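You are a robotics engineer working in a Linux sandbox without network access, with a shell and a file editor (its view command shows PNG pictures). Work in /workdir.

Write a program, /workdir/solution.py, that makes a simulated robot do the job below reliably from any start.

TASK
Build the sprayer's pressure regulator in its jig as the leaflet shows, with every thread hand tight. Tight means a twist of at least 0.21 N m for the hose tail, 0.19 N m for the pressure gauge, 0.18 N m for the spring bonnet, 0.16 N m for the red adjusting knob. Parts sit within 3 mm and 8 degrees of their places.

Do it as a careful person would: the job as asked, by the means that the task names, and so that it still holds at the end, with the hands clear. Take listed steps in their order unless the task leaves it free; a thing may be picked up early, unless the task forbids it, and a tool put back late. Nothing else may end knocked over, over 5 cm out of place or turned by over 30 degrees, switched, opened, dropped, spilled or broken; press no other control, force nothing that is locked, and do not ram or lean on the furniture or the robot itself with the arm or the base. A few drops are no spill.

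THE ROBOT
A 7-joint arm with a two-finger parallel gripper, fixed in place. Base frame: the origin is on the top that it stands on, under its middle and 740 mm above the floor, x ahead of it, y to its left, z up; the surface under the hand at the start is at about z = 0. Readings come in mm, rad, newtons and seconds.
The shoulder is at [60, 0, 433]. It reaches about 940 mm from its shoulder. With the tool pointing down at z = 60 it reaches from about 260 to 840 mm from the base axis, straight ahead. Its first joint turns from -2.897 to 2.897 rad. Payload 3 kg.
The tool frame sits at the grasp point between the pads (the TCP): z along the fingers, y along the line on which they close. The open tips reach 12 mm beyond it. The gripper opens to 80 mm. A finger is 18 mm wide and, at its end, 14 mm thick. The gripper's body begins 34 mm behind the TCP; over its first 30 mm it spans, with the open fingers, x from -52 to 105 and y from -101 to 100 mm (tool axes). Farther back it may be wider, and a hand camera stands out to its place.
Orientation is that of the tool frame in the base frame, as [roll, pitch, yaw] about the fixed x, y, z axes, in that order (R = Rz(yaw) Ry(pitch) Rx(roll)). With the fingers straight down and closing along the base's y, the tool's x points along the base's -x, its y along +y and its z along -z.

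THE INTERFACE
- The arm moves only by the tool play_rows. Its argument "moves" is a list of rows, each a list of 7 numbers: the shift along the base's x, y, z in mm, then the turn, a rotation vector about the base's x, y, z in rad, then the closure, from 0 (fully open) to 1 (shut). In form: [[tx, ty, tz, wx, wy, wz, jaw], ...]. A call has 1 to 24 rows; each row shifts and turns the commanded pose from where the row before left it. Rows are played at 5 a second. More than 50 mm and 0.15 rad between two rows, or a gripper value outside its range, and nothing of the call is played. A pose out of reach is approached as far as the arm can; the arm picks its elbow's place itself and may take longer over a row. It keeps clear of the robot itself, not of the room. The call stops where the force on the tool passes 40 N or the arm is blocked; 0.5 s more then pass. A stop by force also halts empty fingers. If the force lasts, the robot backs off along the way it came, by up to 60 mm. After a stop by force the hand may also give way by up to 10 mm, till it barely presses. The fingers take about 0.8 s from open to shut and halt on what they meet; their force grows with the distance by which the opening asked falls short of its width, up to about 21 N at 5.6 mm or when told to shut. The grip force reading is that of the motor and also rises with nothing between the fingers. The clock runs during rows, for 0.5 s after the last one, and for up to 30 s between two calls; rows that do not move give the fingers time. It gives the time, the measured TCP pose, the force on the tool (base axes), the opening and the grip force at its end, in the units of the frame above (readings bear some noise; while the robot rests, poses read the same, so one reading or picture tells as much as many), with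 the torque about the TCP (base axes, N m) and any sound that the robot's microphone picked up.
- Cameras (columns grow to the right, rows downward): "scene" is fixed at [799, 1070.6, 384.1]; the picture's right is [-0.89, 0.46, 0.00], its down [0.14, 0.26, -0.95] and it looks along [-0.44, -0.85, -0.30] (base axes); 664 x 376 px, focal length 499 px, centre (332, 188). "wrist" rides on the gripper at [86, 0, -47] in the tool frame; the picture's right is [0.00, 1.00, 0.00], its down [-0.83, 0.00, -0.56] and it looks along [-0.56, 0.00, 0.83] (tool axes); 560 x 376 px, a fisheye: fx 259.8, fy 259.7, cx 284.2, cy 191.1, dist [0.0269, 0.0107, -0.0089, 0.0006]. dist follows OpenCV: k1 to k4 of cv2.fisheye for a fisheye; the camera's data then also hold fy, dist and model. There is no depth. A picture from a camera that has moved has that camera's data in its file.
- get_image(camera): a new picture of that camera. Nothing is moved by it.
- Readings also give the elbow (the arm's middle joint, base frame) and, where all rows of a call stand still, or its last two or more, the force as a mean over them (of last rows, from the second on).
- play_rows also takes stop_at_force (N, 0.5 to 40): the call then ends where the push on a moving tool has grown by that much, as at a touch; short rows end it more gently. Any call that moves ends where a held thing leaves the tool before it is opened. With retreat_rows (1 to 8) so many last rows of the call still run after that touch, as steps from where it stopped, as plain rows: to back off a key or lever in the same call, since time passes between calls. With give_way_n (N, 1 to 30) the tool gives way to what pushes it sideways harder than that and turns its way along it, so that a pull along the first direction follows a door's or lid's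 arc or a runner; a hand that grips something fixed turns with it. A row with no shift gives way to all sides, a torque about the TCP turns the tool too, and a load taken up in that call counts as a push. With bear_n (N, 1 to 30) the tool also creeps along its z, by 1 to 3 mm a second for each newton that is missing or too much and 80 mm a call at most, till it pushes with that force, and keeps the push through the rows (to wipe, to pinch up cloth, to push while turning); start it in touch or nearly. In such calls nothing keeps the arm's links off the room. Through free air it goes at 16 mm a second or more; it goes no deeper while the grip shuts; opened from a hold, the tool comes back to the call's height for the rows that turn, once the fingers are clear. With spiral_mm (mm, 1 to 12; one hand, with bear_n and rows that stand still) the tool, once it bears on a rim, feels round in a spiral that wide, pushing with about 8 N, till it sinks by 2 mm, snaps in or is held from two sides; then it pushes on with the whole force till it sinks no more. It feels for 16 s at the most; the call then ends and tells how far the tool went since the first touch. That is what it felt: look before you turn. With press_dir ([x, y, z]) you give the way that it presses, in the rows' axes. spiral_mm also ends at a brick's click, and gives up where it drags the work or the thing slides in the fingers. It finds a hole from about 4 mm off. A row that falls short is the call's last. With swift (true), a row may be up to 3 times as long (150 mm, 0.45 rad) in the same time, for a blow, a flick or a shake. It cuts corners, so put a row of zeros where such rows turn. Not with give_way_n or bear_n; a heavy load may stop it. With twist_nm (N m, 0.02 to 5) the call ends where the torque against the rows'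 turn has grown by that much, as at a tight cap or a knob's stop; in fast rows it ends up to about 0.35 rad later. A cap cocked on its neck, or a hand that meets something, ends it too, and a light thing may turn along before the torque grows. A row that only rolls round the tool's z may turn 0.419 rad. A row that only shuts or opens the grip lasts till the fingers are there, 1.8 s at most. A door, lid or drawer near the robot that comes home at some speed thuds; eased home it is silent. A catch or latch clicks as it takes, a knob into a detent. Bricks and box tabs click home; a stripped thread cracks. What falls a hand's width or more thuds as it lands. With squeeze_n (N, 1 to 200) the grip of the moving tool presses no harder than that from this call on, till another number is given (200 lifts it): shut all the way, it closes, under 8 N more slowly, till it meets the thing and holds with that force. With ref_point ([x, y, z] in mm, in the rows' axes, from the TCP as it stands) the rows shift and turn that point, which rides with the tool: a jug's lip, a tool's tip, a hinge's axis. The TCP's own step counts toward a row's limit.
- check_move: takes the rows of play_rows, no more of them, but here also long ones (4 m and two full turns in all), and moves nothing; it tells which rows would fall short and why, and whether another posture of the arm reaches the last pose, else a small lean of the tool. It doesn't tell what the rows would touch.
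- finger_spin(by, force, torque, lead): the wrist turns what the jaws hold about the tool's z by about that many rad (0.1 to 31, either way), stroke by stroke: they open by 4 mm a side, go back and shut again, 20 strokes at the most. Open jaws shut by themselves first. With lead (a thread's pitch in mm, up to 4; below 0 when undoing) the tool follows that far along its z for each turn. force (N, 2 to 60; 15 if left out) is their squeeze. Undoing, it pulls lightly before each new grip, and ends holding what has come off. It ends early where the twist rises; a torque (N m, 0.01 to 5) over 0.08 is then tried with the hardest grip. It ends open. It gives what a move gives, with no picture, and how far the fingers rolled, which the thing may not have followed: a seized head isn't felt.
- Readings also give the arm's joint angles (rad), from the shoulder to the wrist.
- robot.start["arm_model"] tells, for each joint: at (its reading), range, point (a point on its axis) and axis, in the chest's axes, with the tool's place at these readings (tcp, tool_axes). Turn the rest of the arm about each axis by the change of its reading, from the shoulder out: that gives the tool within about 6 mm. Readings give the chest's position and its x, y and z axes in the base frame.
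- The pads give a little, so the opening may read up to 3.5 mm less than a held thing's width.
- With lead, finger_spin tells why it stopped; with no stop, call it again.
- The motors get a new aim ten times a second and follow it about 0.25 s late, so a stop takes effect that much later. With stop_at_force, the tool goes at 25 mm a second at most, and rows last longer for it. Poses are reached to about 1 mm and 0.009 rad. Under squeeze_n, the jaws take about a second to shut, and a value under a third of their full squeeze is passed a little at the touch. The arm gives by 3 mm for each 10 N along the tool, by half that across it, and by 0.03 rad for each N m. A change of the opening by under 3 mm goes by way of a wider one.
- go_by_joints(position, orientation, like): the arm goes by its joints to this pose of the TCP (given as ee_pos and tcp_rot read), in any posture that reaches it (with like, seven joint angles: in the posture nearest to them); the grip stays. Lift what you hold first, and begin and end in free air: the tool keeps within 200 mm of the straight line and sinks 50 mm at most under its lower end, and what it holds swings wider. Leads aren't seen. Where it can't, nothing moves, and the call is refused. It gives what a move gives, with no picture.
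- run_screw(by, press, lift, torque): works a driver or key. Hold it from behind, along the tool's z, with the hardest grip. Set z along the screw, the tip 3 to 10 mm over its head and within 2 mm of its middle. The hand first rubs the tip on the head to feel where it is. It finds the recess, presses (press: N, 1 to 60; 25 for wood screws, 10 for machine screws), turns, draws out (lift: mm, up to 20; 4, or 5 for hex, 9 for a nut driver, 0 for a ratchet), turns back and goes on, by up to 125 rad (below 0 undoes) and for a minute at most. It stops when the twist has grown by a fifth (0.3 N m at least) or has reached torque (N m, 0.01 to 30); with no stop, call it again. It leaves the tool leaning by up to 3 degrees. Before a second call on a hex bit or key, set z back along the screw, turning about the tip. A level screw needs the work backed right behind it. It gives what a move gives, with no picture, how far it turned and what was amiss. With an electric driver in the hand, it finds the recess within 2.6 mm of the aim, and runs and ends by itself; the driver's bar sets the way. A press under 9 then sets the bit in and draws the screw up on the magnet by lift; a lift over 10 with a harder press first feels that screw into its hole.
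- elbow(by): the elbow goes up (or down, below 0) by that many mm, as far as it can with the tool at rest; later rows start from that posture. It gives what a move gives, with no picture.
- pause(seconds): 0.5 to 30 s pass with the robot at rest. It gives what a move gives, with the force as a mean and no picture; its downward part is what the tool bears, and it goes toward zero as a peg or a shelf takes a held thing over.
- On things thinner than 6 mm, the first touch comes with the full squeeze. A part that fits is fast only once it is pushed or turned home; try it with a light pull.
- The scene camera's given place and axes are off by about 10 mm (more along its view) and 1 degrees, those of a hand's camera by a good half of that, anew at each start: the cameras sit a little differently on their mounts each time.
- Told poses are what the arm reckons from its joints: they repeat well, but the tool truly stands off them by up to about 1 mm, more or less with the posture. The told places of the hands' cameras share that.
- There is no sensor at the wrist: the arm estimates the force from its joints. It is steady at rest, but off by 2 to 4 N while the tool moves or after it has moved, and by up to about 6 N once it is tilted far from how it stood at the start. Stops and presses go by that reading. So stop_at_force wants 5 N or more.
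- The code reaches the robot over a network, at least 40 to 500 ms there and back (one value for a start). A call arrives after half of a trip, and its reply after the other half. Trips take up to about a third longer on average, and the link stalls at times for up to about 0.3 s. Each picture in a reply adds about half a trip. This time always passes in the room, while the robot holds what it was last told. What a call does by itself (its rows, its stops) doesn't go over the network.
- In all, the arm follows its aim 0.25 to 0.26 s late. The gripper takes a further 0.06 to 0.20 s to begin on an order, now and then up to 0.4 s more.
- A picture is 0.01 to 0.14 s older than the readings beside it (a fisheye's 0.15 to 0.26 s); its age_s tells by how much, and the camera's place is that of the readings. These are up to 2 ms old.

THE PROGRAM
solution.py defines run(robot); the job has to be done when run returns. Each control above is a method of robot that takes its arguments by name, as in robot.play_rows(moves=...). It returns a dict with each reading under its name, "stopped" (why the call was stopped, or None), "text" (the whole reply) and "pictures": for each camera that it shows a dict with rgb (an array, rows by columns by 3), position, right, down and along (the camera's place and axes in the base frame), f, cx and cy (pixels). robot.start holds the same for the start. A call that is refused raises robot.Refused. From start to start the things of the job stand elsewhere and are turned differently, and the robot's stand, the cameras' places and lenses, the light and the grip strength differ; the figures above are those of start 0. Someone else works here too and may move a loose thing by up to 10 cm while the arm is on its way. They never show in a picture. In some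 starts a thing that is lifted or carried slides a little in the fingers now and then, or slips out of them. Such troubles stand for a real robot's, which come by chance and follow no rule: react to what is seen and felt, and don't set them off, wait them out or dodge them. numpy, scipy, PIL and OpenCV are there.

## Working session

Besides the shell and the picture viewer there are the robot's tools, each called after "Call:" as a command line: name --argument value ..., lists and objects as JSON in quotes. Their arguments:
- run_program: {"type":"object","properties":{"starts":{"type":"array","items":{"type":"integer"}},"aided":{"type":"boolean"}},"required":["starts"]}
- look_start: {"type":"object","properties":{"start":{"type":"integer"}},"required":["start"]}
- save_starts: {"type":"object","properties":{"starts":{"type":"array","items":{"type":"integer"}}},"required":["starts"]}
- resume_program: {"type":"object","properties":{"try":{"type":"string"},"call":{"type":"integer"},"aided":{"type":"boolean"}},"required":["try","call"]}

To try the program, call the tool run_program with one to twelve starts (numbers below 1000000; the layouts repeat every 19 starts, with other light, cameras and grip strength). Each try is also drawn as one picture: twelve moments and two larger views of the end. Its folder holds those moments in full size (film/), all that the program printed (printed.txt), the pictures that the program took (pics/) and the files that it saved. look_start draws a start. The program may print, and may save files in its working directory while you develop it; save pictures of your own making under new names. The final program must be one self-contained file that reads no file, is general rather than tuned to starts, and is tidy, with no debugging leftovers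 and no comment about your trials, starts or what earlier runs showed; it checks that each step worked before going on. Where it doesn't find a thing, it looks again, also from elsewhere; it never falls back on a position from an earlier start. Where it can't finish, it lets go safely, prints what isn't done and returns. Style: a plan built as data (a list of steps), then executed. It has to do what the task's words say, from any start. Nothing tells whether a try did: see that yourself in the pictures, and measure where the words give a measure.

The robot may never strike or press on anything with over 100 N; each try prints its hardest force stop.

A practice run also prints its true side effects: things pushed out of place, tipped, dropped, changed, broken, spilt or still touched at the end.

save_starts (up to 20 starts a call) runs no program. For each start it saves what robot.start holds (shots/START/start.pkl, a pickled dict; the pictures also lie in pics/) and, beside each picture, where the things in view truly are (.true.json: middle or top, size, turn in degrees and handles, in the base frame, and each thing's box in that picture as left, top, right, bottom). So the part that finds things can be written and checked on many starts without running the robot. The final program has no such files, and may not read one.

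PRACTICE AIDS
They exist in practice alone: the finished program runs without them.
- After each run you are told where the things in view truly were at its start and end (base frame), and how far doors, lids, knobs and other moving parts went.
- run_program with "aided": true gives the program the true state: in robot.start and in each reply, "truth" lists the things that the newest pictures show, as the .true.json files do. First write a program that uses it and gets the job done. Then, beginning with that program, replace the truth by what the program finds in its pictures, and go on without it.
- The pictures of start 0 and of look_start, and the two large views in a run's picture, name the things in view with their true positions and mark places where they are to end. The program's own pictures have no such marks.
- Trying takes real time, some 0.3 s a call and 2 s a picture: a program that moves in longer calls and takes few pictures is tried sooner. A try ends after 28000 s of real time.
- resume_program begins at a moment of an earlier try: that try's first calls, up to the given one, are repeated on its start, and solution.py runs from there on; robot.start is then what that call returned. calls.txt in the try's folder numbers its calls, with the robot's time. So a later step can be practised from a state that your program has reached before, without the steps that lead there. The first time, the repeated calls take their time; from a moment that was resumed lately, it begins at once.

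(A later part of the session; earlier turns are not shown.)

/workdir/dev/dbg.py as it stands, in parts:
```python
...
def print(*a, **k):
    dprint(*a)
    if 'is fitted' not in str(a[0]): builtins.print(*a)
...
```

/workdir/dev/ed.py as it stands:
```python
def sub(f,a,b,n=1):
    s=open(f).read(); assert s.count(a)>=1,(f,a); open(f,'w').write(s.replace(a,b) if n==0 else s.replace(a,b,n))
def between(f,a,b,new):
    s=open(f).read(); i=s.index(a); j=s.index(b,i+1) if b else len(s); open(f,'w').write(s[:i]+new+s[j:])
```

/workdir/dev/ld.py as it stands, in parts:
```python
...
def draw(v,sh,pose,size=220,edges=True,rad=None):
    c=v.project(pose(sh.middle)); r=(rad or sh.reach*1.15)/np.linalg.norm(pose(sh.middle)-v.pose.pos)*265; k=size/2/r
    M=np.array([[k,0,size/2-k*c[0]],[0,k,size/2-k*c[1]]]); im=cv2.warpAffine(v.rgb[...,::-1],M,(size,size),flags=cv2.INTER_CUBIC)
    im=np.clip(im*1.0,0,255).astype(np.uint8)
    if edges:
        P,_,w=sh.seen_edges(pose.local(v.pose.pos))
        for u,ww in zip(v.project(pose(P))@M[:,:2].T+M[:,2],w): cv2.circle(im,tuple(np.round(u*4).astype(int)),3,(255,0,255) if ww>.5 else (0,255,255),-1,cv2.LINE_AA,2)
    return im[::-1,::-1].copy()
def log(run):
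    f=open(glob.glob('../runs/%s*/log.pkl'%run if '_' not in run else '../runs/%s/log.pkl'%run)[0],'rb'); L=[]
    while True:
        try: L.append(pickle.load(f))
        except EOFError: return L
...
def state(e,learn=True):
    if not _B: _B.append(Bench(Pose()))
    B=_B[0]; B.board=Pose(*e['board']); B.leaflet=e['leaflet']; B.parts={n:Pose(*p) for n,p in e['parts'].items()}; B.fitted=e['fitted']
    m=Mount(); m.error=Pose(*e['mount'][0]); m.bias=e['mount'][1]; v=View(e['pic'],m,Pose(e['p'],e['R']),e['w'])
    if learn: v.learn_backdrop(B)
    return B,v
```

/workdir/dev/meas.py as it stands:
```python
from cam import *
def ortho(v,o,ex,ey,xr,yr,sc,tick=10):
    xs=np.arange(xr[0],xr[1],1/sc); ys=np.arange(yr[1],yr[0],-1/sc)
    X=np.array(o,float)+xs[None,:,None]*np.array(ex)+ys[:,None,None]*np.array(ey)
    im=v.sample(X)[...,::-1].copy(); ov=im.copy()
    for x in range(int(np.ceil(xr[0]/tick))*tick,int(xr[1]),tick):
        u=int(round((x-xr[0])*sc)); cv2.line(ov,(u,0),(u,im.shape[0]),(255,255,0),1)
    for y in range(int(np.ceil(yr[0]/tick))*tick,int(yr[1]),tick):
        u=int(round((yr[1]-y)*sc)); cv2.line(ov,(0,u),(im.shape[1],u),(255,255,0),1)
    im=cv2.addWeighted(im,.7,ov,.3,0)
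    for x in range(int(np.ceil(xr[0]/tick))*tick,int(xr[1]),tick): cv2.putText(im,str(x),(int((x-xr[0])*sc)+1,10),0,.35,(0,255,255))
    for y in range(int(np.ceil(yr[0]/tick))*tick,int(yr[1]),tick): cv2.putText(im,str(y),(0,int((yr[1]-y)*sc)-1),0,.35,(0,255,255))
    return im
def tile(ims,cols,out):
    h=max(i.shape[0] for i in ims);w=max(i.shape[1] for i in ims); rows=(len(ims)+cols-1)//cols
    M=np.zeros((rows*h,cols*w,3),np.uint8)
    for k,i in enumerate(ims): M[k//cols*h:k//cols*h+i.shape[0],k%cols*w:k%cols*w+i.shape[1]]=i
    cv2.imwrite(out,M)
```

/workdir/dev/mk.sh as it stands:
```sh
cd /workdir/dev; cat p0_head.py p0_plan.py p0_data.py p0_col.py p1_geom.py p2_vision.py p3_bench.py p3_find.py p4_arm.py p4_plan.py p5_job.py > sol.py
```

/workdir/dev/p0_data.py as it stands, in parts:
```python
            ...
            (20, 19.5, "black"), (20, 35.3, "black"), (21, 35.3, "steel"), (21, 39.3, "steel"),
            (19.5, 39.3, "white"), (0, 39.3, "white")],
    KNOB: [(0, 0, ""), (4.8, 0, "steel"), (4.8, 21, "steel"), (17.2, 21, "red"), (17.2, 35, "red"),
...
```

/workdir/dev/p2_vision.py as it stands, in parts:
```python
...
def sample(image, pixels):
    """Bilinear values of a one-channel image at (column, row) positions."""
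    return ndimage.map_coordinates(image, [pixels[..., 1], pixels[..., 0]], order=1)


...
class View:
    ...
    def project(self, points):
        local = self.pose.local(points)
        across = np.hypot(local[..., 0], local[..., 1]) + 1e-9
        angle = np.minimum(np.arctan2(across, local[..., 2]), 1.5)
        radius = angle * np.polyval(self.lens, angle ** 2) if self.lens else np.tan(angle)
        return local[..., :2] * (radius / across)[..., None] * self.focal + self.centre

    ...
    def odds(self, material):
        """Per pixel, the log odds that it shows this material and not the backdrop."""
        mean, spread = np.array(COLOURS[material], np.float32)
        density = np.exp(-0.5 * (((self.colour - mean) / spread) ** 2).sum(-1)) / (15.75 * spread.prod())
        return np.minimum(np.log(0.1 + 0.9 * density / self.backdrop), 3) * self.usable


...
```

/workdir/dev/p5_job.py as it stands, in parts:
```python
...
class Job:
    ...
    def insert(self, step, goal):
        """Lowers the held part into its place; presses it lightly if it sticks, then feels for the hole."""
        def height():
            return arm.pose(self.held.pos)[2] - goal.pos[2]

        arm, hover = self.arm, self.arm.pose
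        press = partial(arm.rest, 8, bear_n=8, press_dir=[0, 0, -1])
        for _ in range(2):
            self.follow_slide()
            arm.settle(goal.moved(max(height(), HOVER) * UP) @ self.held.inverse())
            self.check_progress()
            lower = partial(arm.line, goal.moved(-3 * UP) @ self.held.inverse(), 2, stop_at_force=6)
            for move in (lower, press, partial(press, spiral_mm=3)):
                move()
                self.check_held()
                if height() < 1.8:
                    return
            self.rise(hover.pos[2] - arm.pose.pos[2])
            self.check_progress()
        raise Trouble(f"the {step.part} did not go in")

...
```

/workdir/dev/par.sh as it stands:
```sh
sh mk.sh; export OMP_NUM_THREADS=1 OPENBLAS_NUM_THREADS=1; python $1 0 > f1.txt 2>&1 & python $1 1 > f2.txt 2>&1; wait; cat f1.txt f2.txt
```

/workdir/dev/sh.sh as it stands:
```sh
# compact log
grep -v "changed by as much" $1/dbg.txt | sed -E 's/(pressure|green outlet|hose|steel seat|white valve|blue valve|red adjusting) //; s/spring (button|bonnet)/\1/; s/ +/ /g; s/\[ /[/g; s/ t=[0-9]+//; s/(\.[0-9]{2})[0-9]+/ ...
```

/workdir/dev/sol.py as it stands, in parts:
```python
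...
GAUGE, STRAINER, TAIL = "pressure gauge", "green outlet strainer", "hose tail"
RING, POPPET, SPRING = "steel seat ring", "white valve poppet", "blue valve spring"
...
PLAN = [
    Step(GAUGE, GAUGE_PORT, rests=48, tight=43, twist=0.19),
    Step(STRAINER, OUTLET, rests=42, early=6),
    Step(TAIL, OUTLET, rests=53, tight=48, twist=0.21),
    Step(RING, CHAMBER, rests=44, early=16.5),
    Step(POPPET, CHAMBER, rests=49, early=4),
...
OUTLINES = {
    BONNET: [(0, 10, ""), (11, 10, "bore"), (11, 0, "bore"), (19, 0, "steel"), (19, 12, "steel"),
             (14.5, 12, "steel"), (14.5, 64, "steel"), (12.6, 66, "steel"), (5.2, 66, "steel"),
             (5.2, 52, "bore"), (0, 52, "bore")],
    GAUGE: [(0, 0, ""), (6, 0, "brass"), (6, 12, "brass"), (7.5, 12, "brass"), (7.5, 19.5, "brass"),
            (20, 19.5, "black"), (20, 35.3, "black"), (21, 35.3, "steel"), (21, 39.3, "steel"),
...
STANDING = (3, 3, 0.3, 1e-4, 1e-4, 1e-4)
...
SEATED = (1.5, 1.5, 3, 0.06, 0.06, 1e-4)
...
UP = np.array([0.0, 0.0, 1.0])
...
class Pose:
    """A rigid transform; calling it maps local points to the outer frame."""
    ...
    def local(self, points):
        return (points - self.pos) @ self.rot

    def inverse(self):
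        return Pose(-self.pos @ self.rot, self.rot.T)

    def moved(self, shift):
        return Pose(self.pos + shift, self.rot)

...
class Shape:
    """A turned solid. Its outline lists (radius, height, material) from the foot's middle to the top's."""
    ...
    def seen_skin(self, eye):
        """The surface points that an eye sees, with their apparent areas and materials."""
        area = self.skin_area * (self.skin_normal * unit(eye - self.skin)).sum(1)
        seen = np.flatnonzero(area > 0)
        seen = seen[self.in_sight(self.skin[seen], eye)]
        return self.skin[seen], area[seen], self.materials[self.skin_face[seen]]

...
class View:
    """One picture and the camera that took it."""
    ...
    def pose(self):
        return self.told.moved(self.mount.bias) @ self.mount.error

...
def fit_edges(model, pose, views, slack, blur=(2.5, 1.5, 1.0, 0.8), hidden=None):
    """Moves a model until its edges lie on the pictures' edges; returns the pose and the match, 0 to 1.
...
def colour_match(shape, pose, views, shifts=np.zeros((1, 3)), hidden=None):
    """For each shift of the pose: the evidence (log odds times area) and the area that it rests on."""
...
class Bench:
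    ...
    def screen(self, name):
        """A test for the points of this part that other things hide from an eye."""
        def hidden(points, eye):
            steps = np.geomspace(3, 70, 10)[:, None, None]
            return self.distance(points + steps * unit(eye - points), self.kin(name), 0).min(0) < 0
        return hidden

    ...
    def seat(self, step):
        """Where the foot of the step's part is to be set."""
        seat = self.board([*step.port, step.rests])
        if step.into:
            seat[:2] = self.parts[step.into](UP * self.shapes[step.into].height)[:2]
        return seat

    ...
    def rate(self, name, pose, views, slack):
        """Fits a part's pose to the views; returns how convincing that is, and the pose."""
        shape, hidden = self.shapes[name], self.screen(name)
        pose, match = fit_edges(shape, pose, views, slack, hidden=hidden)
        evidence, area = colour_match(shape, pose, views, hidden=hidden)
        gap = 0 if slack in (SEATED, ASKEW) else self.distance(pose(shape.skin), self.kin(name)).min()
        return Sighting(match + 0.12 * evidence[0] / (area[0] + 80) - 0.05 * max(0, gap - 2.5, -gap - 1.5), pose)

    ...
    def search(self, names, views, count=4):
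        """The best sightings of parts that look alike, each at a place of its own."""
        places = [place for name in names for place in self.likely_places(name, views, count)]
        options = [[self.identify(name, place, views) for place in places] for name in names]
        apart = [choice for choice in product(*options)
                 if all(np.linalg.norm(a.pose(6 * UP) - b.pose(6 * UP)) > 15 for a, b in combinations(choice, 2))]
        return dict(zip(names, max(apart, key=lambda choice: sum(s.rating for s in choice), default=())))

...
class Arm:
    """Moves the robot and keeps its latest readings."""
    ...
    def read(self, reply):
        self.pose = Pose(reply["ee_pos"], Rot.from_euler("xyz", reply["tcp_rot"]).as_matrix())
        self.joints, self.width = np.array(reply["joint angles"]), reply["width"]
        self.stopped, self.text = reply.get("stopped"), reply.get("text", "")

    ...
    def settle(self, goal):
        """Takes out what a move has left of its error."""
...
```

```bash
cd /workdir/runs; grep -h "heard" 019_*/dbg.txt | sed -E 's/.*heard: ([a-z, ]+).*/\1/' | sort | uniq -c; for d in 019_*; do echo -n "$d: "; grep -E "finger_spin|is fitted" $d/dbg.txt | sed -E 's/.*rolled: ([-0-9.]+).*strokes: ([0-9]+)( \| stopped: the twist at the wrist rose to the torque asked for)?/\1(\2)\3/; s/ \| stopped: the twist.*/!/; s/The .* (gauge|tail|bonnet|knob) is fitted./\1;/' | grep -v fitted | tr '\n' ' '; echo; done; grep -n -B3 -A5 -E "40 N|passed|limit" 019_start194/dbg.txt | cut -c1-260 | head -40; grep -B3 -A3 "arm refused" 019_start195/dbg.txt | cut -c1-250
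```

```text
      2 thud
019_start190: 19.722(7) 5.009(4)! 0.017(2)! gauge; 19.548(7) 10.472(6) 0.698(2)! 1.99(4)! tail; 19.548(7) 5.428(5)! 0.297(2)! bonnet; 19.548(7) 15.708(6) 1.937(3)! 0.035(2)! knob; 
019_start191: 19.548(7) 5.445(4)! 0.035(2)! gauge; 19.722(7) 8.954(5)! 1.606(4)! tail; 19.548(7) 5.445(4)! 0.035(2)! bonnet; 19.548(7) 15.708(6) 2.356(3)! 0.035(2)! knob; 
019_start192: 19.548(7) 5.271(4)! 0.035(2)! -15.01(6) -12.741(7)! 19.548(7) 5.271(4)! 0.035(2)! gauge; 18.692(9)! 0.768(3)! tail; 19.548(7) 5.445(4)! 0.017(2)! bonnet; 19.548(7) 15.708(6) 2.356(3)! 0.035(2)! knob; 
019_start194: 19.722(7) 5.271(4)! 0.017(2)! gauge; 19.076(8)! 4.939(6)! tail; 19.548(7) 5.428(5)! 0.017(2)! bonnet; 19.548(7) 15.708(6) 2.356(3)! 0.035(2)! knob; 
019_start195: 19.722(7) 5.271(4)! 0.017(2)! gauge; 19.024(8)! 1.361(3)! tail; 19.722(7) 5.428(5)! 0.384(2)! bonnet; 19.722(7) 15.708(6) 1.937(3)! 0.035(2)! knob; 
019_start197: 19.548(7) 5.445(4)! 0.035(2)! gauge; 19.722(7) 12.392(6) 1.1(2)! 7.749(7)! tail; 19.548(7) 5.917(4)! 0.017(2)! bonnet; 19.548(7) 15.708(6) 2.356(3)! 0.017(2)! knob; 
019_start198: 19.722(7) 4.992(4)! 0.035(2)! gauge; 19.897(7) 0.035(2)! 0.017(2)! tail; 19.722(7) 5.445(5)! 0.384(2)! bonnet; 19.722(7) 15.708(6) 1.937(3)! 0.035(2)! knob; 
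019_start199: 19.897(7) 4.817(4)! 0.017(2)! gauge; 19.146(9)! 5.829(8)! tail; 19.897(7) 4.992(4)! 0.017(2)! bonnet; 19.897(7) 15.708(6) 1.955(3)! 0.035(2)! knob; 
36-#202 t=567 v45 next_transfer steel seat ring tilt 0>0 lean 0>0 w 20/32 tcp [ 0.  0. 18.] to [  0. -10.  60.] [1s]
37-#205 t=578 v46 last_look 0.66 rolled 0.0 [1s]
38-#219 t=595 v47 follow_slide w 18.5  at [ -0.4 -10.  111. ] tilt 0 (err [0.1 0.4 0.3] true tilt 0) [1s]
39:   #223 play_rows t=604 [270.5, 500.3, 76.6] F [1.0, 0.3, 2.1] w 18.5 stopped in row 24: the force on the tool passed its limit at 40 N (the readings are from after the stop); the commanded pose is no
40-#223 t=604 v47 insert foot [-0.5 -9.4 58.4] [7s]
41-#236 t=623 v50 inspect steel seat ring 0.42 True (want 44) at [-0.  -9.5 49.5] tilt 0 (err [ 0.6 -0.  -0.1] true tilt 0) [8s]
42-The steel seat ring is fitted.
43-#246 t=637 v53 identify white valve poppet 1.01 at [-180.8   94.    29. ] tilt 0 (err [-0.  -0.1  0.4] true tilt 0) [1s]
44-#246 t=637 v53 next_transfer white valve poppet tilt 0>0 lean 0>0 w 10/22 tcp [ 0.  0. 30.] to [  0. -10.  49.] [0s]
#76 t=145 v21 next_transfer pressure gauge tilt 90>0 lean -24>66 w 42/54 tcp [ 0.  0. 32.] to [ 62. -10.  48.] [1s]
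#79 t=152 v22 last_look 0.33 rolled 0.0 [1s]
   #91 go_by_joints REFUSED it found no way there; nothing moved
Trying again, as the arm refused a move.
   #96 play_rows t=183 [375.0, 239.9, 38.1] F [-1.7, -1.6, 3.1] w 40.8 stopped in row 17: the force on the tool changed by as much as was asked; the commanded pose now lies on the row's line, as far al
   #102 go_by_joints t=199 [370.5, 249.1, 104.0] F [-0.1, -2.1, -1.2] w 79.8 POSTURE off 0.20
#110 t=210 v25 identify pressure gauge 0.81 at [-123.6   63.9   34.7] tilt 90 (err [-0.3  0.6  1.2] true tilt 89) [2s]
```

```bash
cd /workdir/dev; cat > t23.py <<'E'
from ld import *
import os
for d in sorted(glob.glob('../runs/01[349]_*')+glob.glob('../runs/02[0-9]_*')):
    if not os.path.exists(d+'/log.pkl'): continue
    L=log(os.path.basename(d)); out=[]
    for st in PLAN:
        if not st.twist: continue
        h=Shape(OUTLINES[st.part]).height/2 if 0 else max(c[1] for c in OUTLINES[st.part])/2
        seq=[]
        for e in L[12:]:
            t=e['truth'].get(st.part)
            if t and np.linalg.norm(Pose(*e['board']).local(np.array(t['centre']))[:2]-st.port)<3 and not e['holding'] and t['centre'][2]<st.rests+h+2:
                k=(t['centre'][2],t.get('turn',t.get('yaw')))
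                if not seq or seq[-1]!=k: seq.append(k)
        if len(seq)>1:
            i=max([j for j,k in enumerate(seq) if k[0]>seq[-1][0]+2],default=0)
            out.append('%s %d'%(st.part.split()[-1],(seq[i][1]-seq[min(i+1,len(seq)-1)][1])%360))
    print(d[8:],' | '.join(out))
print(L[-1]['truth'].get(TAIL))
E
python t23.py
```

```text
013_start57 gauge 352 | tail 13 | bonnet 356 | knob 358
013_start58 gauge 353 | tail 14 | bonnet 357 | knob 358
013_start62 gauge 351 | tail 12 | bonnet 357 | knob 359
013_start64 gauge 359 | tail 13 | bonnet 356 | knob 358
013_start65 gauge 353 | tail 13 | bonnet 359 | knob 1
013_start70 gauge 353 | tail 13 | bonnet 356 | knob 359
013_start73 gauge 354 | tail 15 | bonnet 357 | knob 358
013_start74 gauge 353 | tail 11
014_start60 gauge 359 | tail 14 | bonnet 358 | knob 323
014_start63 gauge 22 | tail 16
014_start67 gauge 353 | tail 45 | bonnet 354 | knob 4
014_start68 gauge 357 | tail 16 | bonnet 355 | knob 1
014_start69 gauge 357 | tail 14 | bonnet 0 | knob 149
014_start72 gauge 352 | tail 13 | bonnet 359 | knob 359
014_start74 gauge 356
014_start75 gauge 356 | tail 15 | bonnet 1 | knob 352
019_start190 gauge 358 | tail 18 | bonnet 359 | knob 355
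019_start191 gauge 358 | tail 17 | bonnet 0 | knob 355
019_start192 gauge 356 | tail 13 | bonnet 358 | knob 0
019_start194 gauge 358 | tail 15 | bonnet 357 | knob 0
019_start195 gauge 355 | tail 14 | bonnet 359 | knob 354
019_start197 gauge 358 | tail 17 | bonnet 0 | knob 356
019_start198 gauge 353 | tail 15 | bonnet 0 | knob 1
019_start199 gauge 358 | tail 17 | bonnet 359 | knob 356
{'name': 'hose tail', 'centre': [359.0, -190.0, 72.0], 'size': [31.0, 31.0, 48.0], 'yaw': 153.0, 'tilt': 0, 'foot_top_z': [48.0, 96.0]}
```

```bash
cd /workdir; grep finger_spin runs/019_start197/dbg.txt | sed -n 4,7p | cut -c1-150; cat dev/sol.py > solution.py; cat >> solution.py <<'E'

def run(robot):
    arm = Arm(robot)
    def turned():
        return [t['yaw'] for t in robot.get_image(camera='wrist')['truth'] if t['name'] == TAIL][0]
    y0 = turned(); p0 = arm.pose.pos.copy(); print(p0)
    def spin(by, t, force=20):
        r = robot.finger_spin(by=by, force=force, torque=t, lead=1.5); arm.read(r); arm.closure = 1 - arm.width / 80
        print('by', by, 'T', t, 'z %.1f' % arm.pose.pos[2], [l for l in r['text'].split('\n') if 'rolled' in l or 'strokes' in l], r['stopped'], '->', (y0 - turned()) % 360)
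    spin(17, .3)
    for t in (.05, .08, .12, .16, .2, .24, .28, .31): spin(3, t)
    spin(4, .6)
    arm.settle(Pose([*p0[:2], p0[2] - 5 - 9], arm.pose.rot))
    for t in (.28, .31, .35, .4): spin(3, t)
    spin(4, .6)
E
```

```text
   #240 finger_spin t=594 [154.7, 466.2, 67.7] F [-1.0, -0.8, 0.6] w 46.6 fingers rolled: 19.722 | strokes: 7
   #241 finger_spin t=656 [153.5, 465.4, 67.8] F [-1.0, 1.3, 0.6] w 45.6 fingers rolled: 12.392 | strokes: 6
   #242 finger_spin t=682 [153.4, 466.1, 67.8] F [-0.9, -0.1, -0.6] w 46.8 fingers rolled: 1.1 | strokes: 2 | stopped: the twist at the wrist rose to 
   #243 finger_spin t=739 [154.4, 465.8, 68.2] F [-1.4, -0.9, -0.5] w 45.6 fingers rolled: 7.749 | strokes: 7 | stopped: the twist at the wrist rose t
```

Call:
resume_program --try "019_start197" --call 239 --aided true

```text
start 197: the program ran to its end; ended at 897 s after 34 calls; force stops 0; side effects: none; picture: runs/020_start197/film.png
truly, at the start (base frame, mm): steel seat ring middle [121.0, 561.0, 20.0], turned -85.0 degrees; white valve poppet middle [216.0, 373.0, 29.0], turned -35.0 degrees; blue valve spring middle [269.0, 590.0, 29.0], turned 134.0 degrees; spring button middle [177.0, 589.0, 22.0], turned 52.0 degrees; green outlet strainer middle [136.0, 294.0, 26.0], turned -149.0 degrees; hose tail middle [74.0, 421.0, 38.0], turned 79.0 degrees; pressure gauge middle [441.0, 629.0, 34.0], turned -21.0 degrees; spring bonnet middle [198.0, 641.0, 47.0], turned -163.0 degrees; red adjusting knob middle [239.0, 477.0, 33.0], turned 138.0 degrees; regulator body middle [190.0, 517.0, 39.0], turned 45.0 degrees; regulator board middle [191.0, 516.0, 16.0], turned 45.0 degrees; regulator leaflet middle [-24.0, 702.0, 133.0], turned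 45.0 degrees
truly, at the end (base frame, mm): steel seat ring middle [121.0, 561.0, 20.0], turned -85.0 degrees; white valve poppet middle [216.0, 373.0, 29.0], turned -35.0 degrees; blue valve spring middle [269.0, 590.0, 29.0], turned 134.0 degrees; spring button middle [178.0, 589.0, 22.0], turned 52.0 degrees; hose tail middle [154.0, 465.0, 72.0], turned -4.0 degrees; pressure gauge middle [242.0, 552.0, 63.0], turned 81.0 degrees; spring bonnet middle [198.0, 641.0, 47.0], turned -163.0 degrees; red adjusting knob middle [239.0, 477.0, 33.0], turned 138.0 degrees; regulator body middle [190.0, 517.0, 39.0], turned 45.0 degrees; regulator board middle [191.0, 516.0, 16.0], turned 45.0 degrees; regulator leaflet middle [-24.0, 702.0, 133.0], turned 45.0 degrees
[154.3 465.4  73.8]
by 17 T 0.3 z 68.2 ['fingers rolled: 17.0', 'strokes: 7'] None -> 253.0
by 3 T 0.05 z 67.7 ['fingers rolled: 1.798', 'strokes: 4'] the twist at the wrist rose to the torque asked for -> 1.0
by 3 T 0.08 z 67.6 ['fingers rolled: 0.035', 'strokes: 2'] the twist at the wrist rose to the torque asked for -> 4.0
by 3 T 0.12 z 67.4 ['fingers rolled: 0.017', 'strokes: 2'] the twist at the wrist rose to the torque asked for -> 6.0
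by 3 T 0.16 z 67.5 ['fingers rolled: 0.035', 'strokes: 2'] the twist at the wrist rose to the torque asked for -> 9.0
by 3 T 0.2 z 67.4 ['fingers rolled: 0.0', 'strokes: 2'] the twist at the wrist rose to the torque asked for -> 10.0
by 3 T 0.24 z 67.3 ['fingers rolled: 0.035', 'strokes: 2'] the twist at the wrist rose to the torque asked for -> 11.0
by 3 T 0.28 z 67.7 ['fingers rolled: 3.002', 'strokes: 5'] None -> 14.0
by 3 T 0.31 z 67.7 ['fingers rolled: 0.035', 'strokes: 2'] the twist at the wrist rose to the torque asked for -> 14.0
by 4 T 0.6 z 68.0 ['fingers rolled: 3.997', 'strokes: 3'] None -> 15.0
by 3 T 0.28 z 61.9 ['fingers rolled: 3.002', 'strokes: 3'] None -> 16.0
by 3 T 0.31 z 62.1 ['fingers rolled: 3.002', 'strokes: 3'] None -> 16.0
by 3 T 0.35 z 62.2 ['fingers rolled: 3.002', 'strokes: 3'] None -> 17.0
by 3 T 0.4 z 62.4 ['fingers rolled: 3.002', 'strokes: 3'] None -> 17.0
by 4 T 0.6 z 62.4 ['fingers rolled: 3.997', 'strokes: 2'] None -> 18.0
```

```bash
cd /workdir/runs; for d in 019_* 015_*; do grep -A4 "next_transfer steel seat ring tilt" $d/dbg.txt | grep -E "play_rows|insert|next_tr" | sed -E 's/.*(lean .* to).*/\1/; s/.*play_rows t=[0-9]+ \[.*, ([0-9.]+)\] F (\[.*\]) w .*(changed|passed|left).*/z \1 \2 \3/; s/.*insert//' | tr '\n' ' '; echo; done; sed -n 218,226p 019_start194/calls.txt; sed -n 39p 019_start194/dbg.txt; for d in 019_* 015_*; do sh ../dev/sh.sh $d; done | grep -E "inspect" | awk '{k=$4" "$8; if(!(k in lo)||($6=="True"&&$5<lo[k])) if($6=="True")lo[k]=$5; n[k" "$6]++} END{for(k in lo) print k, lo[k], n[k" True"], n[k" False"]}' | sort
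```

```text
lean 0>0 w 20/32 tcp [ 0.  0. 18.] to  foot [ -0.6 -10.2  58.2] [6s] 
lean 0>0 w 20/32 tcp [ 0.  0. 18.] to 
lean 0>0 w 20/32 tcp [ 0.  0. 18.] to  foot [  0.3 -10.6  58.6] [7s] 
lean 0>0 w 20/32 tcp [ 0.  0. 18.] to z 76.6 [1.0, 0.3, 2.1] passed  foot [-0.5 -9.4 58.4] [7s] 
lean 0>0 w 20/32 tcp [ 0.  0. 18.] to  foot [ 0.1 -9.9 58.3] [6s] 
lean 0>0 w 20/32 tcp [ 0.  0. 18.] to 
lean 0>0 w 20/32 tcp [ 0.  0. 18.] to lean 0>0 w 20/32 tcp [ 0.  0. 18.] to z 79.4 [0.8, 0.8, 2.1] changed  foot [ -0.2 -10.   61.5] [5s] 
lean 0>0 w 20/32 tcp [ 0.  0. 18.] to z 80.9 [1.4, 1.6, 0.7] changed  foot [  0.  -10.4  58. ] [11s] 
lean 0>0 w 20/32 tcp [ 0.  0. 18.] to  foot [-0.2 -9.8 57.9] [5s] 
lean 0>0 w 20/32 tcp [ 0.  0. 18.] to  foot [ 0.2 -9.8 57.5] [5s] 
lean 0>0 w 20/32 tcp [ 0.  0. 18.] to  foot [-0.2 -9.8 57.5] [5s] 
lean 0>0 w 20/32 tcp [ 0.  0. 18.] to lean 0>0 w 20/32 tcp [ 0.  0. 18.] to  foot [-0.1 -9.6 58.3] [6s] 
lean 0>0 w 20/32 tcp [ 0.  0. 18.] to  foot [-0.6 -9.9 57.5] [5s] 
lean 0>0 w 20/32 tcp [ 0.  0. 18.] to  foot [ 0.2 -9.9 57.8] [7s] 
lean 0>0 w 20/32 tcp [ 0.  0. 18.] to  foot [ 0.2 -9.8 58. ] [5s] 
lean 0>0 w 20/32 tcp [ 0.  0. 18.] to z 80.0 [-1.2, 1.0, -0.1] changed  foot [-0.  -9.9 61.8] [4s] 
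218 595.4 s play_rows
219 595.6 s get_image
220 596.8 s play_rows
221 597.6 s play_rows
222 598.5 s play_rows
223 604.3 s play_rows
224 605.8 s play_rows
225 607.4 s play_rows
226 609.1 s play_rows
   #223 play_rows t=604 [270.5, 500.3, 76.6] F [1.0, 0.3, 2.1] w 18.5 stopped in row 24: the force on the tool passed its limit at 40 N (the readings are from after the stop); the commanded pose is no
bonnet 52) 0.52 16 
bonnet 58) 0.52 16 3
button 88) 0.67 21 
gauge 43) 0.34 17 
gauge 48) 0.37 17 3
knob 105) 0.52 16 
knob 114.5) 0.51 16 2
poppet 49) 0.64 19 3
ring 44) 0.34 21 
spring 65) 0.75 18 2
strainer 42) 0.75 22 2
tail 48) 0.50 16 
tail 53) 0.53 17 3
```

```bash
cd /workdir/runs; for d in 019_* 015_* 014_* 013_*; do echo $d $(sh ../dev/sh.sh $d | grep -E "(inspect|identify) gauge" | awk '{print $2, substr($3,1,2), $5}' | head -4 | tr '\n' ' ') "|" $(sh ../dev/sh.sh $d | grep -E "inspect ring" | awk '{print $2, $5}' | tr '\n' ' '); done
```

```text
019_start190 v14 id 0.64 v18 in 0.57 v21 in 0.58 v27 id 0.59 | v74 0.48
019_start191 v14 id -0.11 v20 id 0.69 v24 id 0.08 v30 id 0.76 | v103 0.39 v146 0.92 v165 0.91
019_start192 v14 id 0.53 v19 in 0.46 v22 in 0.47 v25 in 0.48 | v74 0.42
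019_start194 v15 id 0.69 v20 in 0.54 v23 in 0.55 | v50 0.42
019_start195 v14 id 0.48 v18 id 0.77 v21 id 0.75 v25 id 0.81 | v96 0.44 v115 0.85
019_start197 v14 id 0.60 v18 in 0.02 v21 id 0.13 v27 id 0.63 | v64 0.41 v113 0.91 v132 0.86
019_start198 v14 id 0.58 v18 in 0.01 v21 id 0.12 v27 id 0.08 | v94 0.47
019_start199 v14 id 0.49 v18 in -0.04 v21 id 0.03 v27 id 0.48 | v84 0.43
015_start112 v14 id 0.68 v19 in 0.58 v22 in 0.58 | v56 0.39
015_start77 v14 id 0.61 v19 in 0.57 v22 in 0.55 | v53 0.40
015_start78 v15 id 0.66 v20 in 0.60 v23 in 0.60 | v59 0.34
015_start79 v14 id 0.41 v18 id 0.37 v21 id 0.40 v26 in 0.47 | v69 0.44
015_start82 v14 id 0.58 v19 in 0.55 v22 in 0.55 | v49 0.37
015_start86 v14 id 0.62 v19 in 0.54 v22 in 0.53 | v67 0.46
015_start89 v14 id 0.51 v19 in 0.37 v22 in 0.34 | v57 0.46
015_start93 v14 id 0.64 v19 in 0.59 v22 in 0.56 | v53 0.45
014_start60 v14 id 0.48 v19 in 0.56 v22 in 0.54 | v49 0.47
014_start63 v14 id 0.64 v19 in 0.48 v22 in 0.54 v25 in 0.54 | v60 0.60 v80 0.41 v106 0.93
014_start67 v14 id 0.58 v19 in 0.58 v22 in 0.54 | v79 0.46
014_start68 v14 id 0.55 v19 in 0.54 v22 in 0.54 v25 in 0.56 | v75 0.63 v96 0.43 v115 0.96
014_start69 v14 id 0.64 v18 in 0.65 v21 id 0.08 v27 id 0.67 | v104 0.41 v123 0.95
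014_start72 v14 id -0.00 v20 id 0.76 v25 in 0.61 v28 in 0.60 | v95 0.39 v111 0.93
014_start74 v14 id 0.63 v19 in 0.53 v22 in 0.53 v25 in 0.54 |
014_start75 v14 id 0.55 v18 in 0.66 v21 id 0.11 v27 id 0.71 | v118 0.63 v138 0.41 v157 0.95
013_start57 v14 id 0.63 v19 in 0.54 v22 in 0.53 | v59 0.37
013_start58 v14 id 0.57 v19 in 0.51 v22 in 0.48 | v53 0.38
013_start62 v14 id 0.55 v19 in 0.50 v22 in 0.49 | v49 0.39
013_start64 v15 id 0.51 v19 id 0.11 v25 id 0.80 v30 in 0.51 | v60 0.47
013_start65 v14 id 0.58 v19 in 0.48 v22 in 0.47 | v49 0.46
013_start70 v14 id 0.64 v19 in 0.47 v22 in 0.46 | v57 0.45
013_start73 v14 id 0.59 v18 id 0.77 v23 in 0.55 v26 in 0.55 | v53 0.46
013_start74 v14 id 0.63 v19 in 0.54 v22 in 0.53 |
```

```bash
cd /workdir/dev; cat > t24.py <<'E'
from ld import *
ims=[]
for run,k,name in (('015_start89',22,GAUGE),('015_start79',14,GAUGE),('015_start78',59,RING),('019_start191',146,RING)):
    L=log(run); V=[state(e)[1] for e in L[k-3:k]]; B,_=state(L[k]); p=B.parts[name]; sh=B.shapes[name]; h=B.screen(name)
    for v in V:
        _,m=fit_edges(sh,p,[v],STANDING,hidden=h); e,a=colour_match(sh,p,[v],hidden=h); print(run,'%.2f %.2f %.0f'%(m,e[0]/a[0],a[0]))
        ims+=[draw(v,sh,p,280,False),draw(v,sh,p,280)]
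cv2.imwrite('/tmp/a.png',np.vstack([np.hstack(ims[i:i+6]) for i in range(0,24,6)]))
E
python t24.py
```

```text
015_start89 0.42 -1.43 1408
015_start89 0.34 -0.20 1411
015_start89 0.41 -0.53 1410
015_start79 0.36 0.24 1407
015_start79 0.38 -0.38 1407
015_start79 0.52 -0.09 1407
015_start78 0.37 -0.84 183
015_start78 0.37 -0.08 205
015_start78 0.26 -1.49 191
019_start191 0.25 -1.58 182
019_start191 0.38 -1.20 180
019_start191 0.50 -0.68 183
```

View /tmp/a.png

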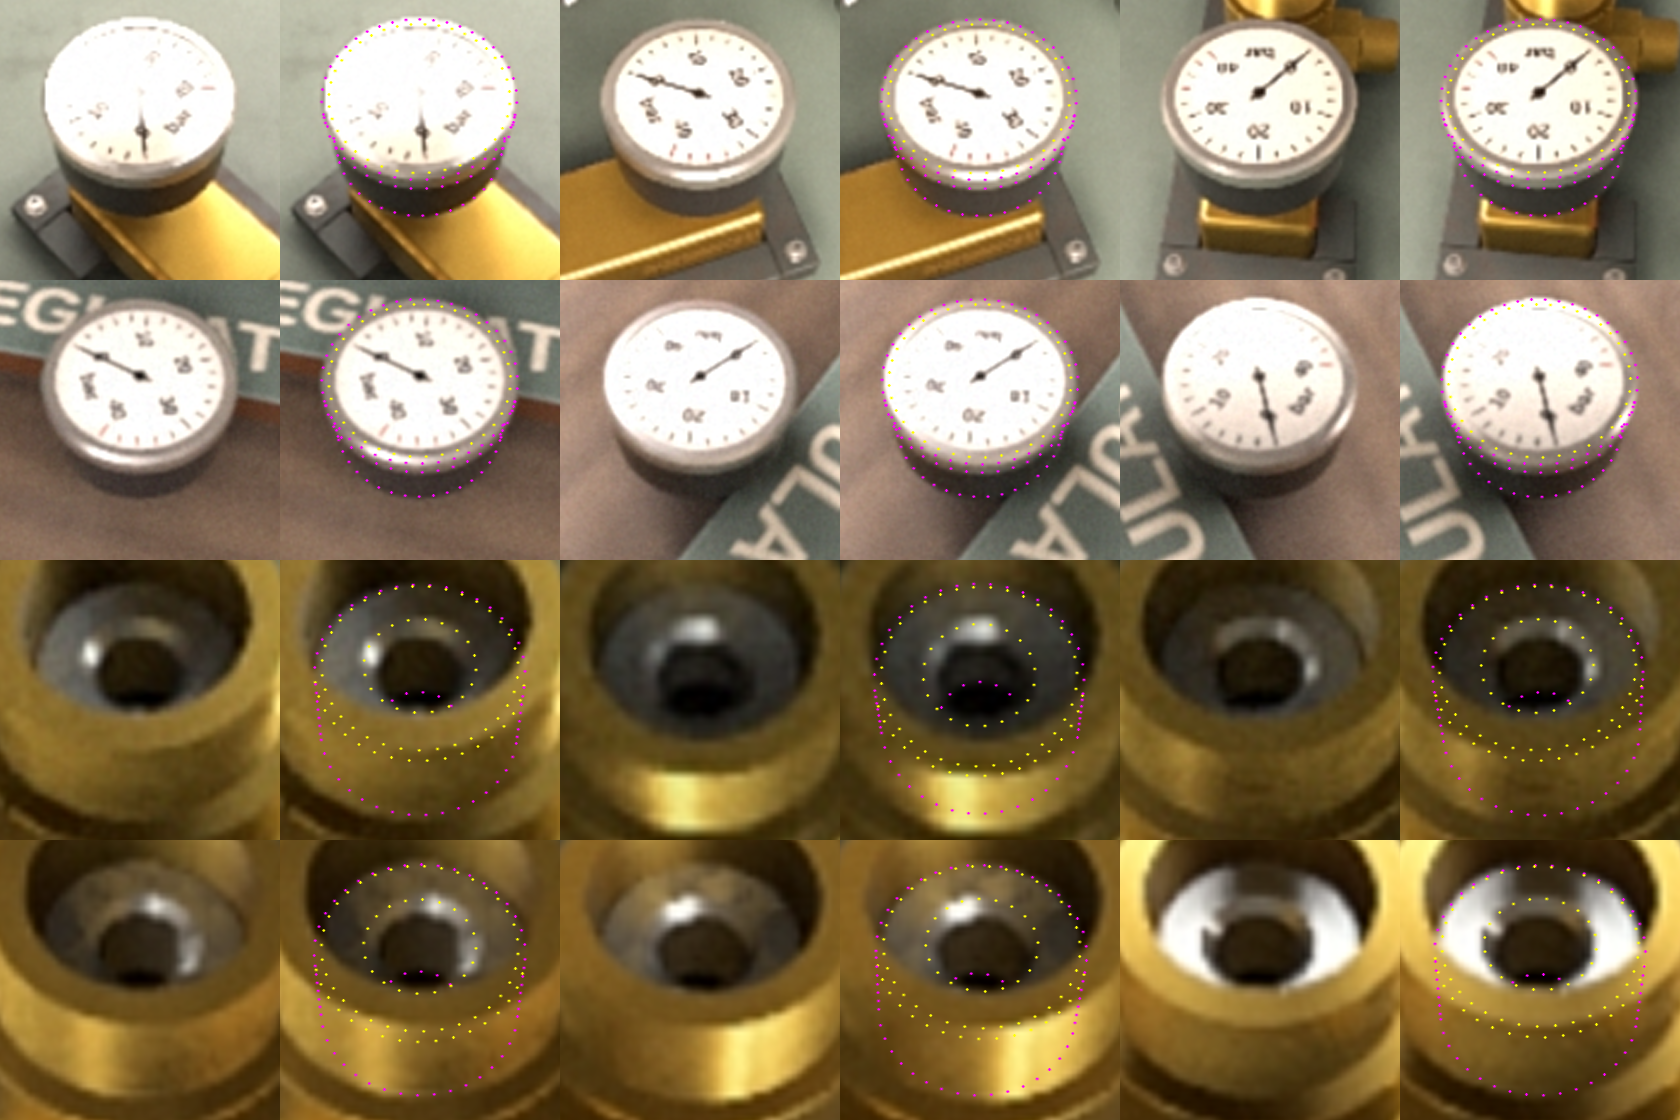

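```bash
cd /workdir/dev; cat > t25.py <<'E'
from ld import *
import os,re
runs=sorted(os.path.basename(d) for d in glob.glob('../runs/01[359]_*'))[int(sys.argv[1])::2]
base=OUTLINES[GAUGE][:-2]
variants={'old':Shape(OUTLINES[GAUGE]),'a':Shape(base+[(18.8,39.3,'steel'),(0,39.3,'white')]),'b':Shape(base+[(18.3,39.3,'steel'),(0,39.3,'white')]),'c':Shape(base[:-1]+[(21,38.8,'steel'),(20,40,'steel'),(18.5,40,'steel'),(0,39.5,'white')])}
od=View.odds.__wrapped__
def odds(self,m): return od(self,m)*(self.rgb.min(-1)<240 if G else 1)
View.odds=lru_cache(maxsize=48)(odds)
for run in runs:
    L=log(run); txt=open('../runs/%s/dbg.txt'%run).read()
    m=re.search(r'v(\d+) inspect pressure gauge \S+ True \(want 43',txt); k=int(m[1]); V=[state(e)[1] for e in L[k-3:k]]; B,_=state(L[k]); out=[]
    for G,names in ((0,['old']),(1,variants)):
        View.odds.cache_clear()
        for n in names:
            B.shapes[GAUGE]=variants[n]; s=B.rate(GAUGE,Pose(B.board([62,-10,43])),V,SEATED); out.append('%s %.2f z%.1f'%(n,s.rating,B.board.local(s.pose.pos)[2]))
    V=[state(dict(e,**{k:L[12][k] for k in ('board','mount','leaflet')}))[1] for e in L[8:11]]; B,_=state(L[12])
    for st in PLAN[:4]:
        out.append('empty %s %.2f'%(st.part.split()[-1],max(B.rate(st.part,Pose(B.board([*st.port,st.rests+r])),V,SEATED).rating-.006*r for r in (0,3,7,12))))
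    print(run,' | '.join(out),flush=True)
E
sh par.sh t25.py
```

```text
Traceback (most recent call last):
  File "/workdir/dev/t25.py", line 11, in <module>
    m=re.search(r'v(\d+) inspect pressure gauge \S+ True \(want 43',txt); k=int(m[1]); V=[state(e)[1] for e in L[k-3:k]]; B,_=state(L[k]); out=[]
                                                                                ~^^^
TypeError: 'NoneType' object is not subscriptable
Traceback (most recent call last):
  File "/workdir/dev/t25.py", line 11, in <module>
    m=re.search(r'v(\d+) inspect pressure gauge \S+ True \(want 43',txt); k=int(m[1]); V=[state(e)[1] for e in L[k-3:k]]; B,_=state(L[k]); out=[]
                                                                                ~^^^
TypeError: 'NoneType' object is not subscriptable
```

```bash
cd /workdir/dev; sed -i "s/01\[359\]/01[459]/" t25.py; sh par.sh t25.py
```

```text
014_start60 old 0.55 z42.3 | old 0.55 z42.3 | a 0.50 z42.1 | b 0.55 z42.4 | c 0.50 z42.4 | empty gauge -0.04 | empty strainer 0.05 | empty tail 0.01 | empty ring 0.27
014_start67 old 0.55 z42.4 | old 0.54 z42.4 | a 0.49 z42.1 | b 0.54 z42.3 | c 0.49 z42.1 | empty gauge -0.04 | empty strainer 0.07 | empty tail 0.02 | empty ring 0.25
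014_start69 old 0.55 z42.2 | old 0.55 z42.2 | a 0.54 z41.9 | b 0.58 z42.4 | c 0.52 z41.3 | empty gauge 0.11 | empty strainer 0.04 | empty tail 0.01 | empty ring 0.19
014_start74 old 0.54 z42.4 | old 0.54 z42.4 | a 0.50 z42.0 | b 0.57 z42.5 | c 0.51 z42.7 | empty gauge -0.05 | empty strainer 0.05 | empty tail -0.05 | empty ring 0.21
015_start112 old 0.58 z42.9 | old 0.58 z42.9 | a 0.47 z42.3 | b 0.54 z42.9 | c 0.47 z43.3 | empty gauge -0.03 | empty strainer 0.06 | empty tail -0.00 | empty ring 0.24
015_start78 old 0.60 z42.4 | old 0.60 z42.4 | a 0.55 z41.9 | b 0.62 z42.4 | c 0.55 z41.6 | empty gauge 0.01 | empty strainer 0.04 | empty tail 0.09 | empty ring 0.29
015_start82 old 0.55 z42.0 | old 0.55 z42.0 | a 0.53 z41.9 | b 0.58 z42.2 | c 0.52 z42.4 | empty gauge -0.06 | empty strainer 0.10 | empty tail 0.01 | empty ring 0.23
015_start89 old 0.34 z42.6 | old 0.45 z42.6 | a 0.41 z42.2 | b 0.47 z42.6 | c 0.41 z42.3 | empty gauge -0.10 | empty strainer 0.08 | empty tail -0.02 | empty ring 0.26
019_start190 old 0.58 z42.5 | old 0.58 z42.5 | a 0.55 z42.5 | b 0.61 z42.9 | c 0.56 z42.8 | empty gauge -0.09 | empty strainer 0.02 | empty tail -0.03 | empty ring 0.25
019_start192 old 0.47 z42.6 | old 0.47 z42.6 | a 0.46 z42.3 | b 0.49 z42.6 | c 0.45 z42.7 | empty gauge -0.03 | empty strainer 0.06 | empty tail -0.01 | empty ring 0.20
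019_start195 old 0.52 z42.6 | old 0.52 z42.6 | a 0.50 z42.1 | b 0.54 z42.5 | c 0.49 z42.1 | empty gauge -0.03 | empty strainer 0.07 | empty tail 0.03 | empty ring 0.21
019_start198 old 0.51 z42.7 | old 0.54 z42.7 | a 0.51 z42.4 | b 0.56 z42.8 | c 0.50 z43.1 | empty gauge -0.04 | empty strainer 0.12 | empty tail 0.10 | empty ring 0.24
014_start63 old 0.55 z42.5 | old 0.62 z42.5 | a 0.54 z42.4 | b 0.59 z42.7 | c 0.53 z42.7 | empty gauge -0.07 | empty strainer 0.04 | empty tail -0.00 | empty ring 0.22
014_start68 old 0.55 z42.2 | old 0.55 z42.2 | a 0.51 z42.2 | b 0.57 z42.5 | c 0.50 z42.4 | empty gauge -0.07 | empty strainer 0.05 | empty tail -0.02 | empty ring 0.23
014_start72 old 0.61 z42.8 | old 0.61 z42.8 | a 0.53 z42.6 | b 0.59 z42.7 | c 0.52 z42.4 | empty gauge -0.03 | empty strainer 0.07 | empty tail 0.03 | empty ring 0.23
014_start75 old 0.47 z42.4 | old 0.48 z42.4 | a 0.47 z42.2 | b 0.51 z42.3 | c 0.46 z41.8 | empty gauge -0.04 | empty strainer 0.07 | empty tail 0.00 | empty ring 0.25
015_start77 old 0.55 z42.5 | old 0.57 z42.5 | a 0.51 z42.3 | b 0.57 z42.5 | c 0.51 z42.1 | empty gauge -0.11 | empty strainer 0.11 | empty tail -0.03 | empty ring 0.22
015_start79 old 0.44 z42.5 | old 0.52 z42.5 | a 0.51 z42.5 | b 0.55 z42.7 | c 0.51 z42.9 | empty gauge -0.00 | empty strainer 0.08 | empty tail 0.00 | empty ring 0.25
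015_start86 old 0.53 z42.9 | old 0.53 z42.9 | a 0.45 z42.3 | b 0.50 z42.8 | c 0.43 z42.6 | empty gauge -0.08 | empty strainer 0.04 | empty tail -0.02 | empty ring 0.20
015_start93 old 0.56 z42.4 | old 0.57 z42.4 | a 0.49 z42.2 | b 0.54 z42.4 | c 0.47 z42.3 | empty gauge -0.08 | empty strainer 0.02 | empty tail -0.08 | empty ring 0.17
019_start191 old 0.54 z42.4 | old 0.56 z42.4 | a 0.51 z42.2 | b 0.55 z42.3 | c 0.50 z41.8 | empty gauge -0.08 | empty strainer 0.07 | empty tail -0.00 | empty ring 0.22
019_start194 old 0.55 z42.6 | old 0.56 z42.6 | a 0.47 z42.2 | b 0.53 z42.7 | c 0.47 z42.1 | empty gauge -0.06 | empty strainer 0.06 | empty tail 0.00 | empty ring 0.26
019_start197 old 0.59 z42.5 | old 0.59 z42.5 | a 0.55 z42.2 | b 0.61 z42.4 | c 0.52 z42.2 | empty gauge -0.05 | empty strainer 0.05 | empty tail -0.00 | empty ring 0.23
019_start199 old 0.53 z42.7 | old 0.52 z42.7 | a 0.50 z42.4 | b 0.54 z42.5 | c 0.50 z42.2 | empty gauge -0.03 | empty strainer 0.09 | empty tail -0.00 | empty ring 0.22
```

```bash
cd /workdir/dev; cat > e.py <<'E'
from ed import *
sub('p0_data.py','(19.5, 39.3, "white"), (0','(18.3, 39.3, "steel"), (0')
sub('p2_vision.py','''        """Per pixel, the log odds that it shows this material and not the backdrop."""
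''','''        """Per pixel, the log odds that it shows this material and not the backdrop; glare tells nothing."""
''')
sub('p2_vision.py','3) * self.usable\n','3) * self.usable * (self.rgb.min(-1) < 240)\n')
sub('p5_job.py','''        press = partial(arm.rest, 8''','''        beyond = goal.moved(-(1.5 if step.early else 3) * UP)
        press = partial(arm.rest, 8''')
sub('p5_job.py','goal.moved(-3 * UP) @ self.held.inverse()','beyond @ self.held.inverse()')
E
python e.py; cat > t26.py <<'E'
from ld import *
import os,re
runs=sorted(os.path.basename(d) for d in glob.glob('../runs/01[459]_*'))[int(sys.argv[1])::2]
def col(B,p,V):
    out=[]
    for v in V:
        P,a,m=B.shapes[RING].seen_skin(p.local(v.pose.pos)); P=p(P); ok=~B.screen(RING)(P,v.pose.pos)&(m=='steel')
        out.append(sample(v.colour[...,2],v.project(P[ok])))
    out=np.concatenate(out)
    return 'med %.2f share %.2f %.2f'%(np.median(out),(out<-1).mean(),(out<-1.2).mean())
for run in runs:
    L=log(run); txt=open('../runs/%s/dbg.txt'%run).read()
    m=re.search(r'v(\d+) inspect steel seat ring \S+ True \(want 44',txt)
    if not m: continue
    k=int(m[1]); out=[]
    for E,j in ((L[k-3:k],k),([dict(e,**{k:L[12][k] for k in ('board','mount','leaflet')}) for e in L[8:11]],12)):
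        V=[state(e)[1] for e in E]; B,_=state(L[j]); seat=Pose(B.board([0,-10,44]))
        s=max(replace(s,rating=s.rating-.006*abs(s.pose.pos[2]-seat.pos[2])) for s in [B.rate(RING,seat.moved(r*UP),V,SEATED) for r in (0,3,7,12)])
        out.append('%.2f z%.1f %s'%(s.rating,B.board.local(s.pose.pos)[2],col(B,s.pose,V)))
    print(run,' | '.join(out),flush=True)
E
sh par.sh t26.py
```

```text
014_start60 0.47 z43.7 med -0.40 share 0.08 0.03 | 0.23 z53.1 med -1.97 share 0.95 0.93
014_start67 0.47 z43.8 med -0.40 share 0.12 0.07 | 0.21 z53.0 med -2.02 share 0.95 0.93
014_start69 0.41 z43.6 med -0.63 share 0.19 0.10 | 0.18 z53.1 med -1.90 share 0.94 0.92
015_start112 0.39 z43.9 med -0.57 share 0.16 0.08 | 0.20 z53.2 med -1.97 share 0.97 0.95
015_start78 0.33 z43.6 med -0.49 share 0.17 0.05 | 0.25 z53.3 med -1.92 share 0.97 0.95
015_start82 0.36 z43.3 med -0.42 share 0.12 0.05 | 0.19 z53.0 med -2.03 share 0.95 0.93
015_start89 0.48 z44.1 med -0.37 share 0.13 0.05 | 0.23 z53.0 med -2.08 share 0.92 0.91
019_start190 0.48 z43.8 med -0.38 share 0.13 0.06 | 0.22 z53.0 med -1.97 share 0.93 0.91
019_start192 0.42 z44.0 med -0.34 share 0.09 0.03 | 0.16 z53.1 med -1.84 share 0.99 0.99
019_start195 0.44 z43.6 med -0.64 share 0.22 0.11 | 0.18 z53.1 med -2.06 share 0.94 0.92
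019_start198 0.48 z43.8 med -0.40 share 0.11 0.03 | 0.20 z53.4 med -2.08 share 1.00 0.99
014_start63 0.41 z43.9 med -0.57 share 0.22 0.12 | 0.21 z52.9 med -1.99 share 0.92 0.90
014_start68 0.43 z43.8 med -0.33 share 0.09 0.02 | 0.20 z53.0 med -1.97 share 0.91 0.90
014_start72 0.40 z43.9 med -0.58 share 0.23 0.10 | 0.20 z53.2 med -2.00 share 1.00 1.00
014_start75 0.42 z43.8 med -0.60 share 0.19 0.10 | 0.22 z52.9 med -2.04 share 0.89 0.88
015_start77 0.40 z44.0 med -0.79 share 0.23 0.10 | 0.19 z53.1 med -2.06 share 0.93 0.92
015_start79 0.45 z43.9 med -0.43 share 0.14 0.05 | 0.22 z52.8 med -2.13 share 0.91 0.89
015_start86 0.48 z43.9 med -0.42 share 0.11 0.05 | 0.17 z53.2 med -1.97 share 1.00 1.00
015_start93 0.44 z43.6 med -0.50 share 0.13 0.04 | 0.16 z53.2 med -2.07 share 0.91 0.91
019_start191 0.39 z43.7 med -0.57 share 0.18 0.04 | 0.18 z53.1 med -2.01 share 0.93 0.92
019_start194 0.42 z43.5 med -0.45 share 0.11 0.07 | 0.23 z53.1 med -1.95 share 0.95 0.93
019_start197 0.40 z43.6 med -0.46 share 0.16 0.06 | 0.20 z53.2 med -1.96 share 0.95 0.92
019_start199 0.43 z43.9 med -0.49 share 0.12 0.05 | 0.19 z53.2 med -2.01 share 0.94 0.92
```

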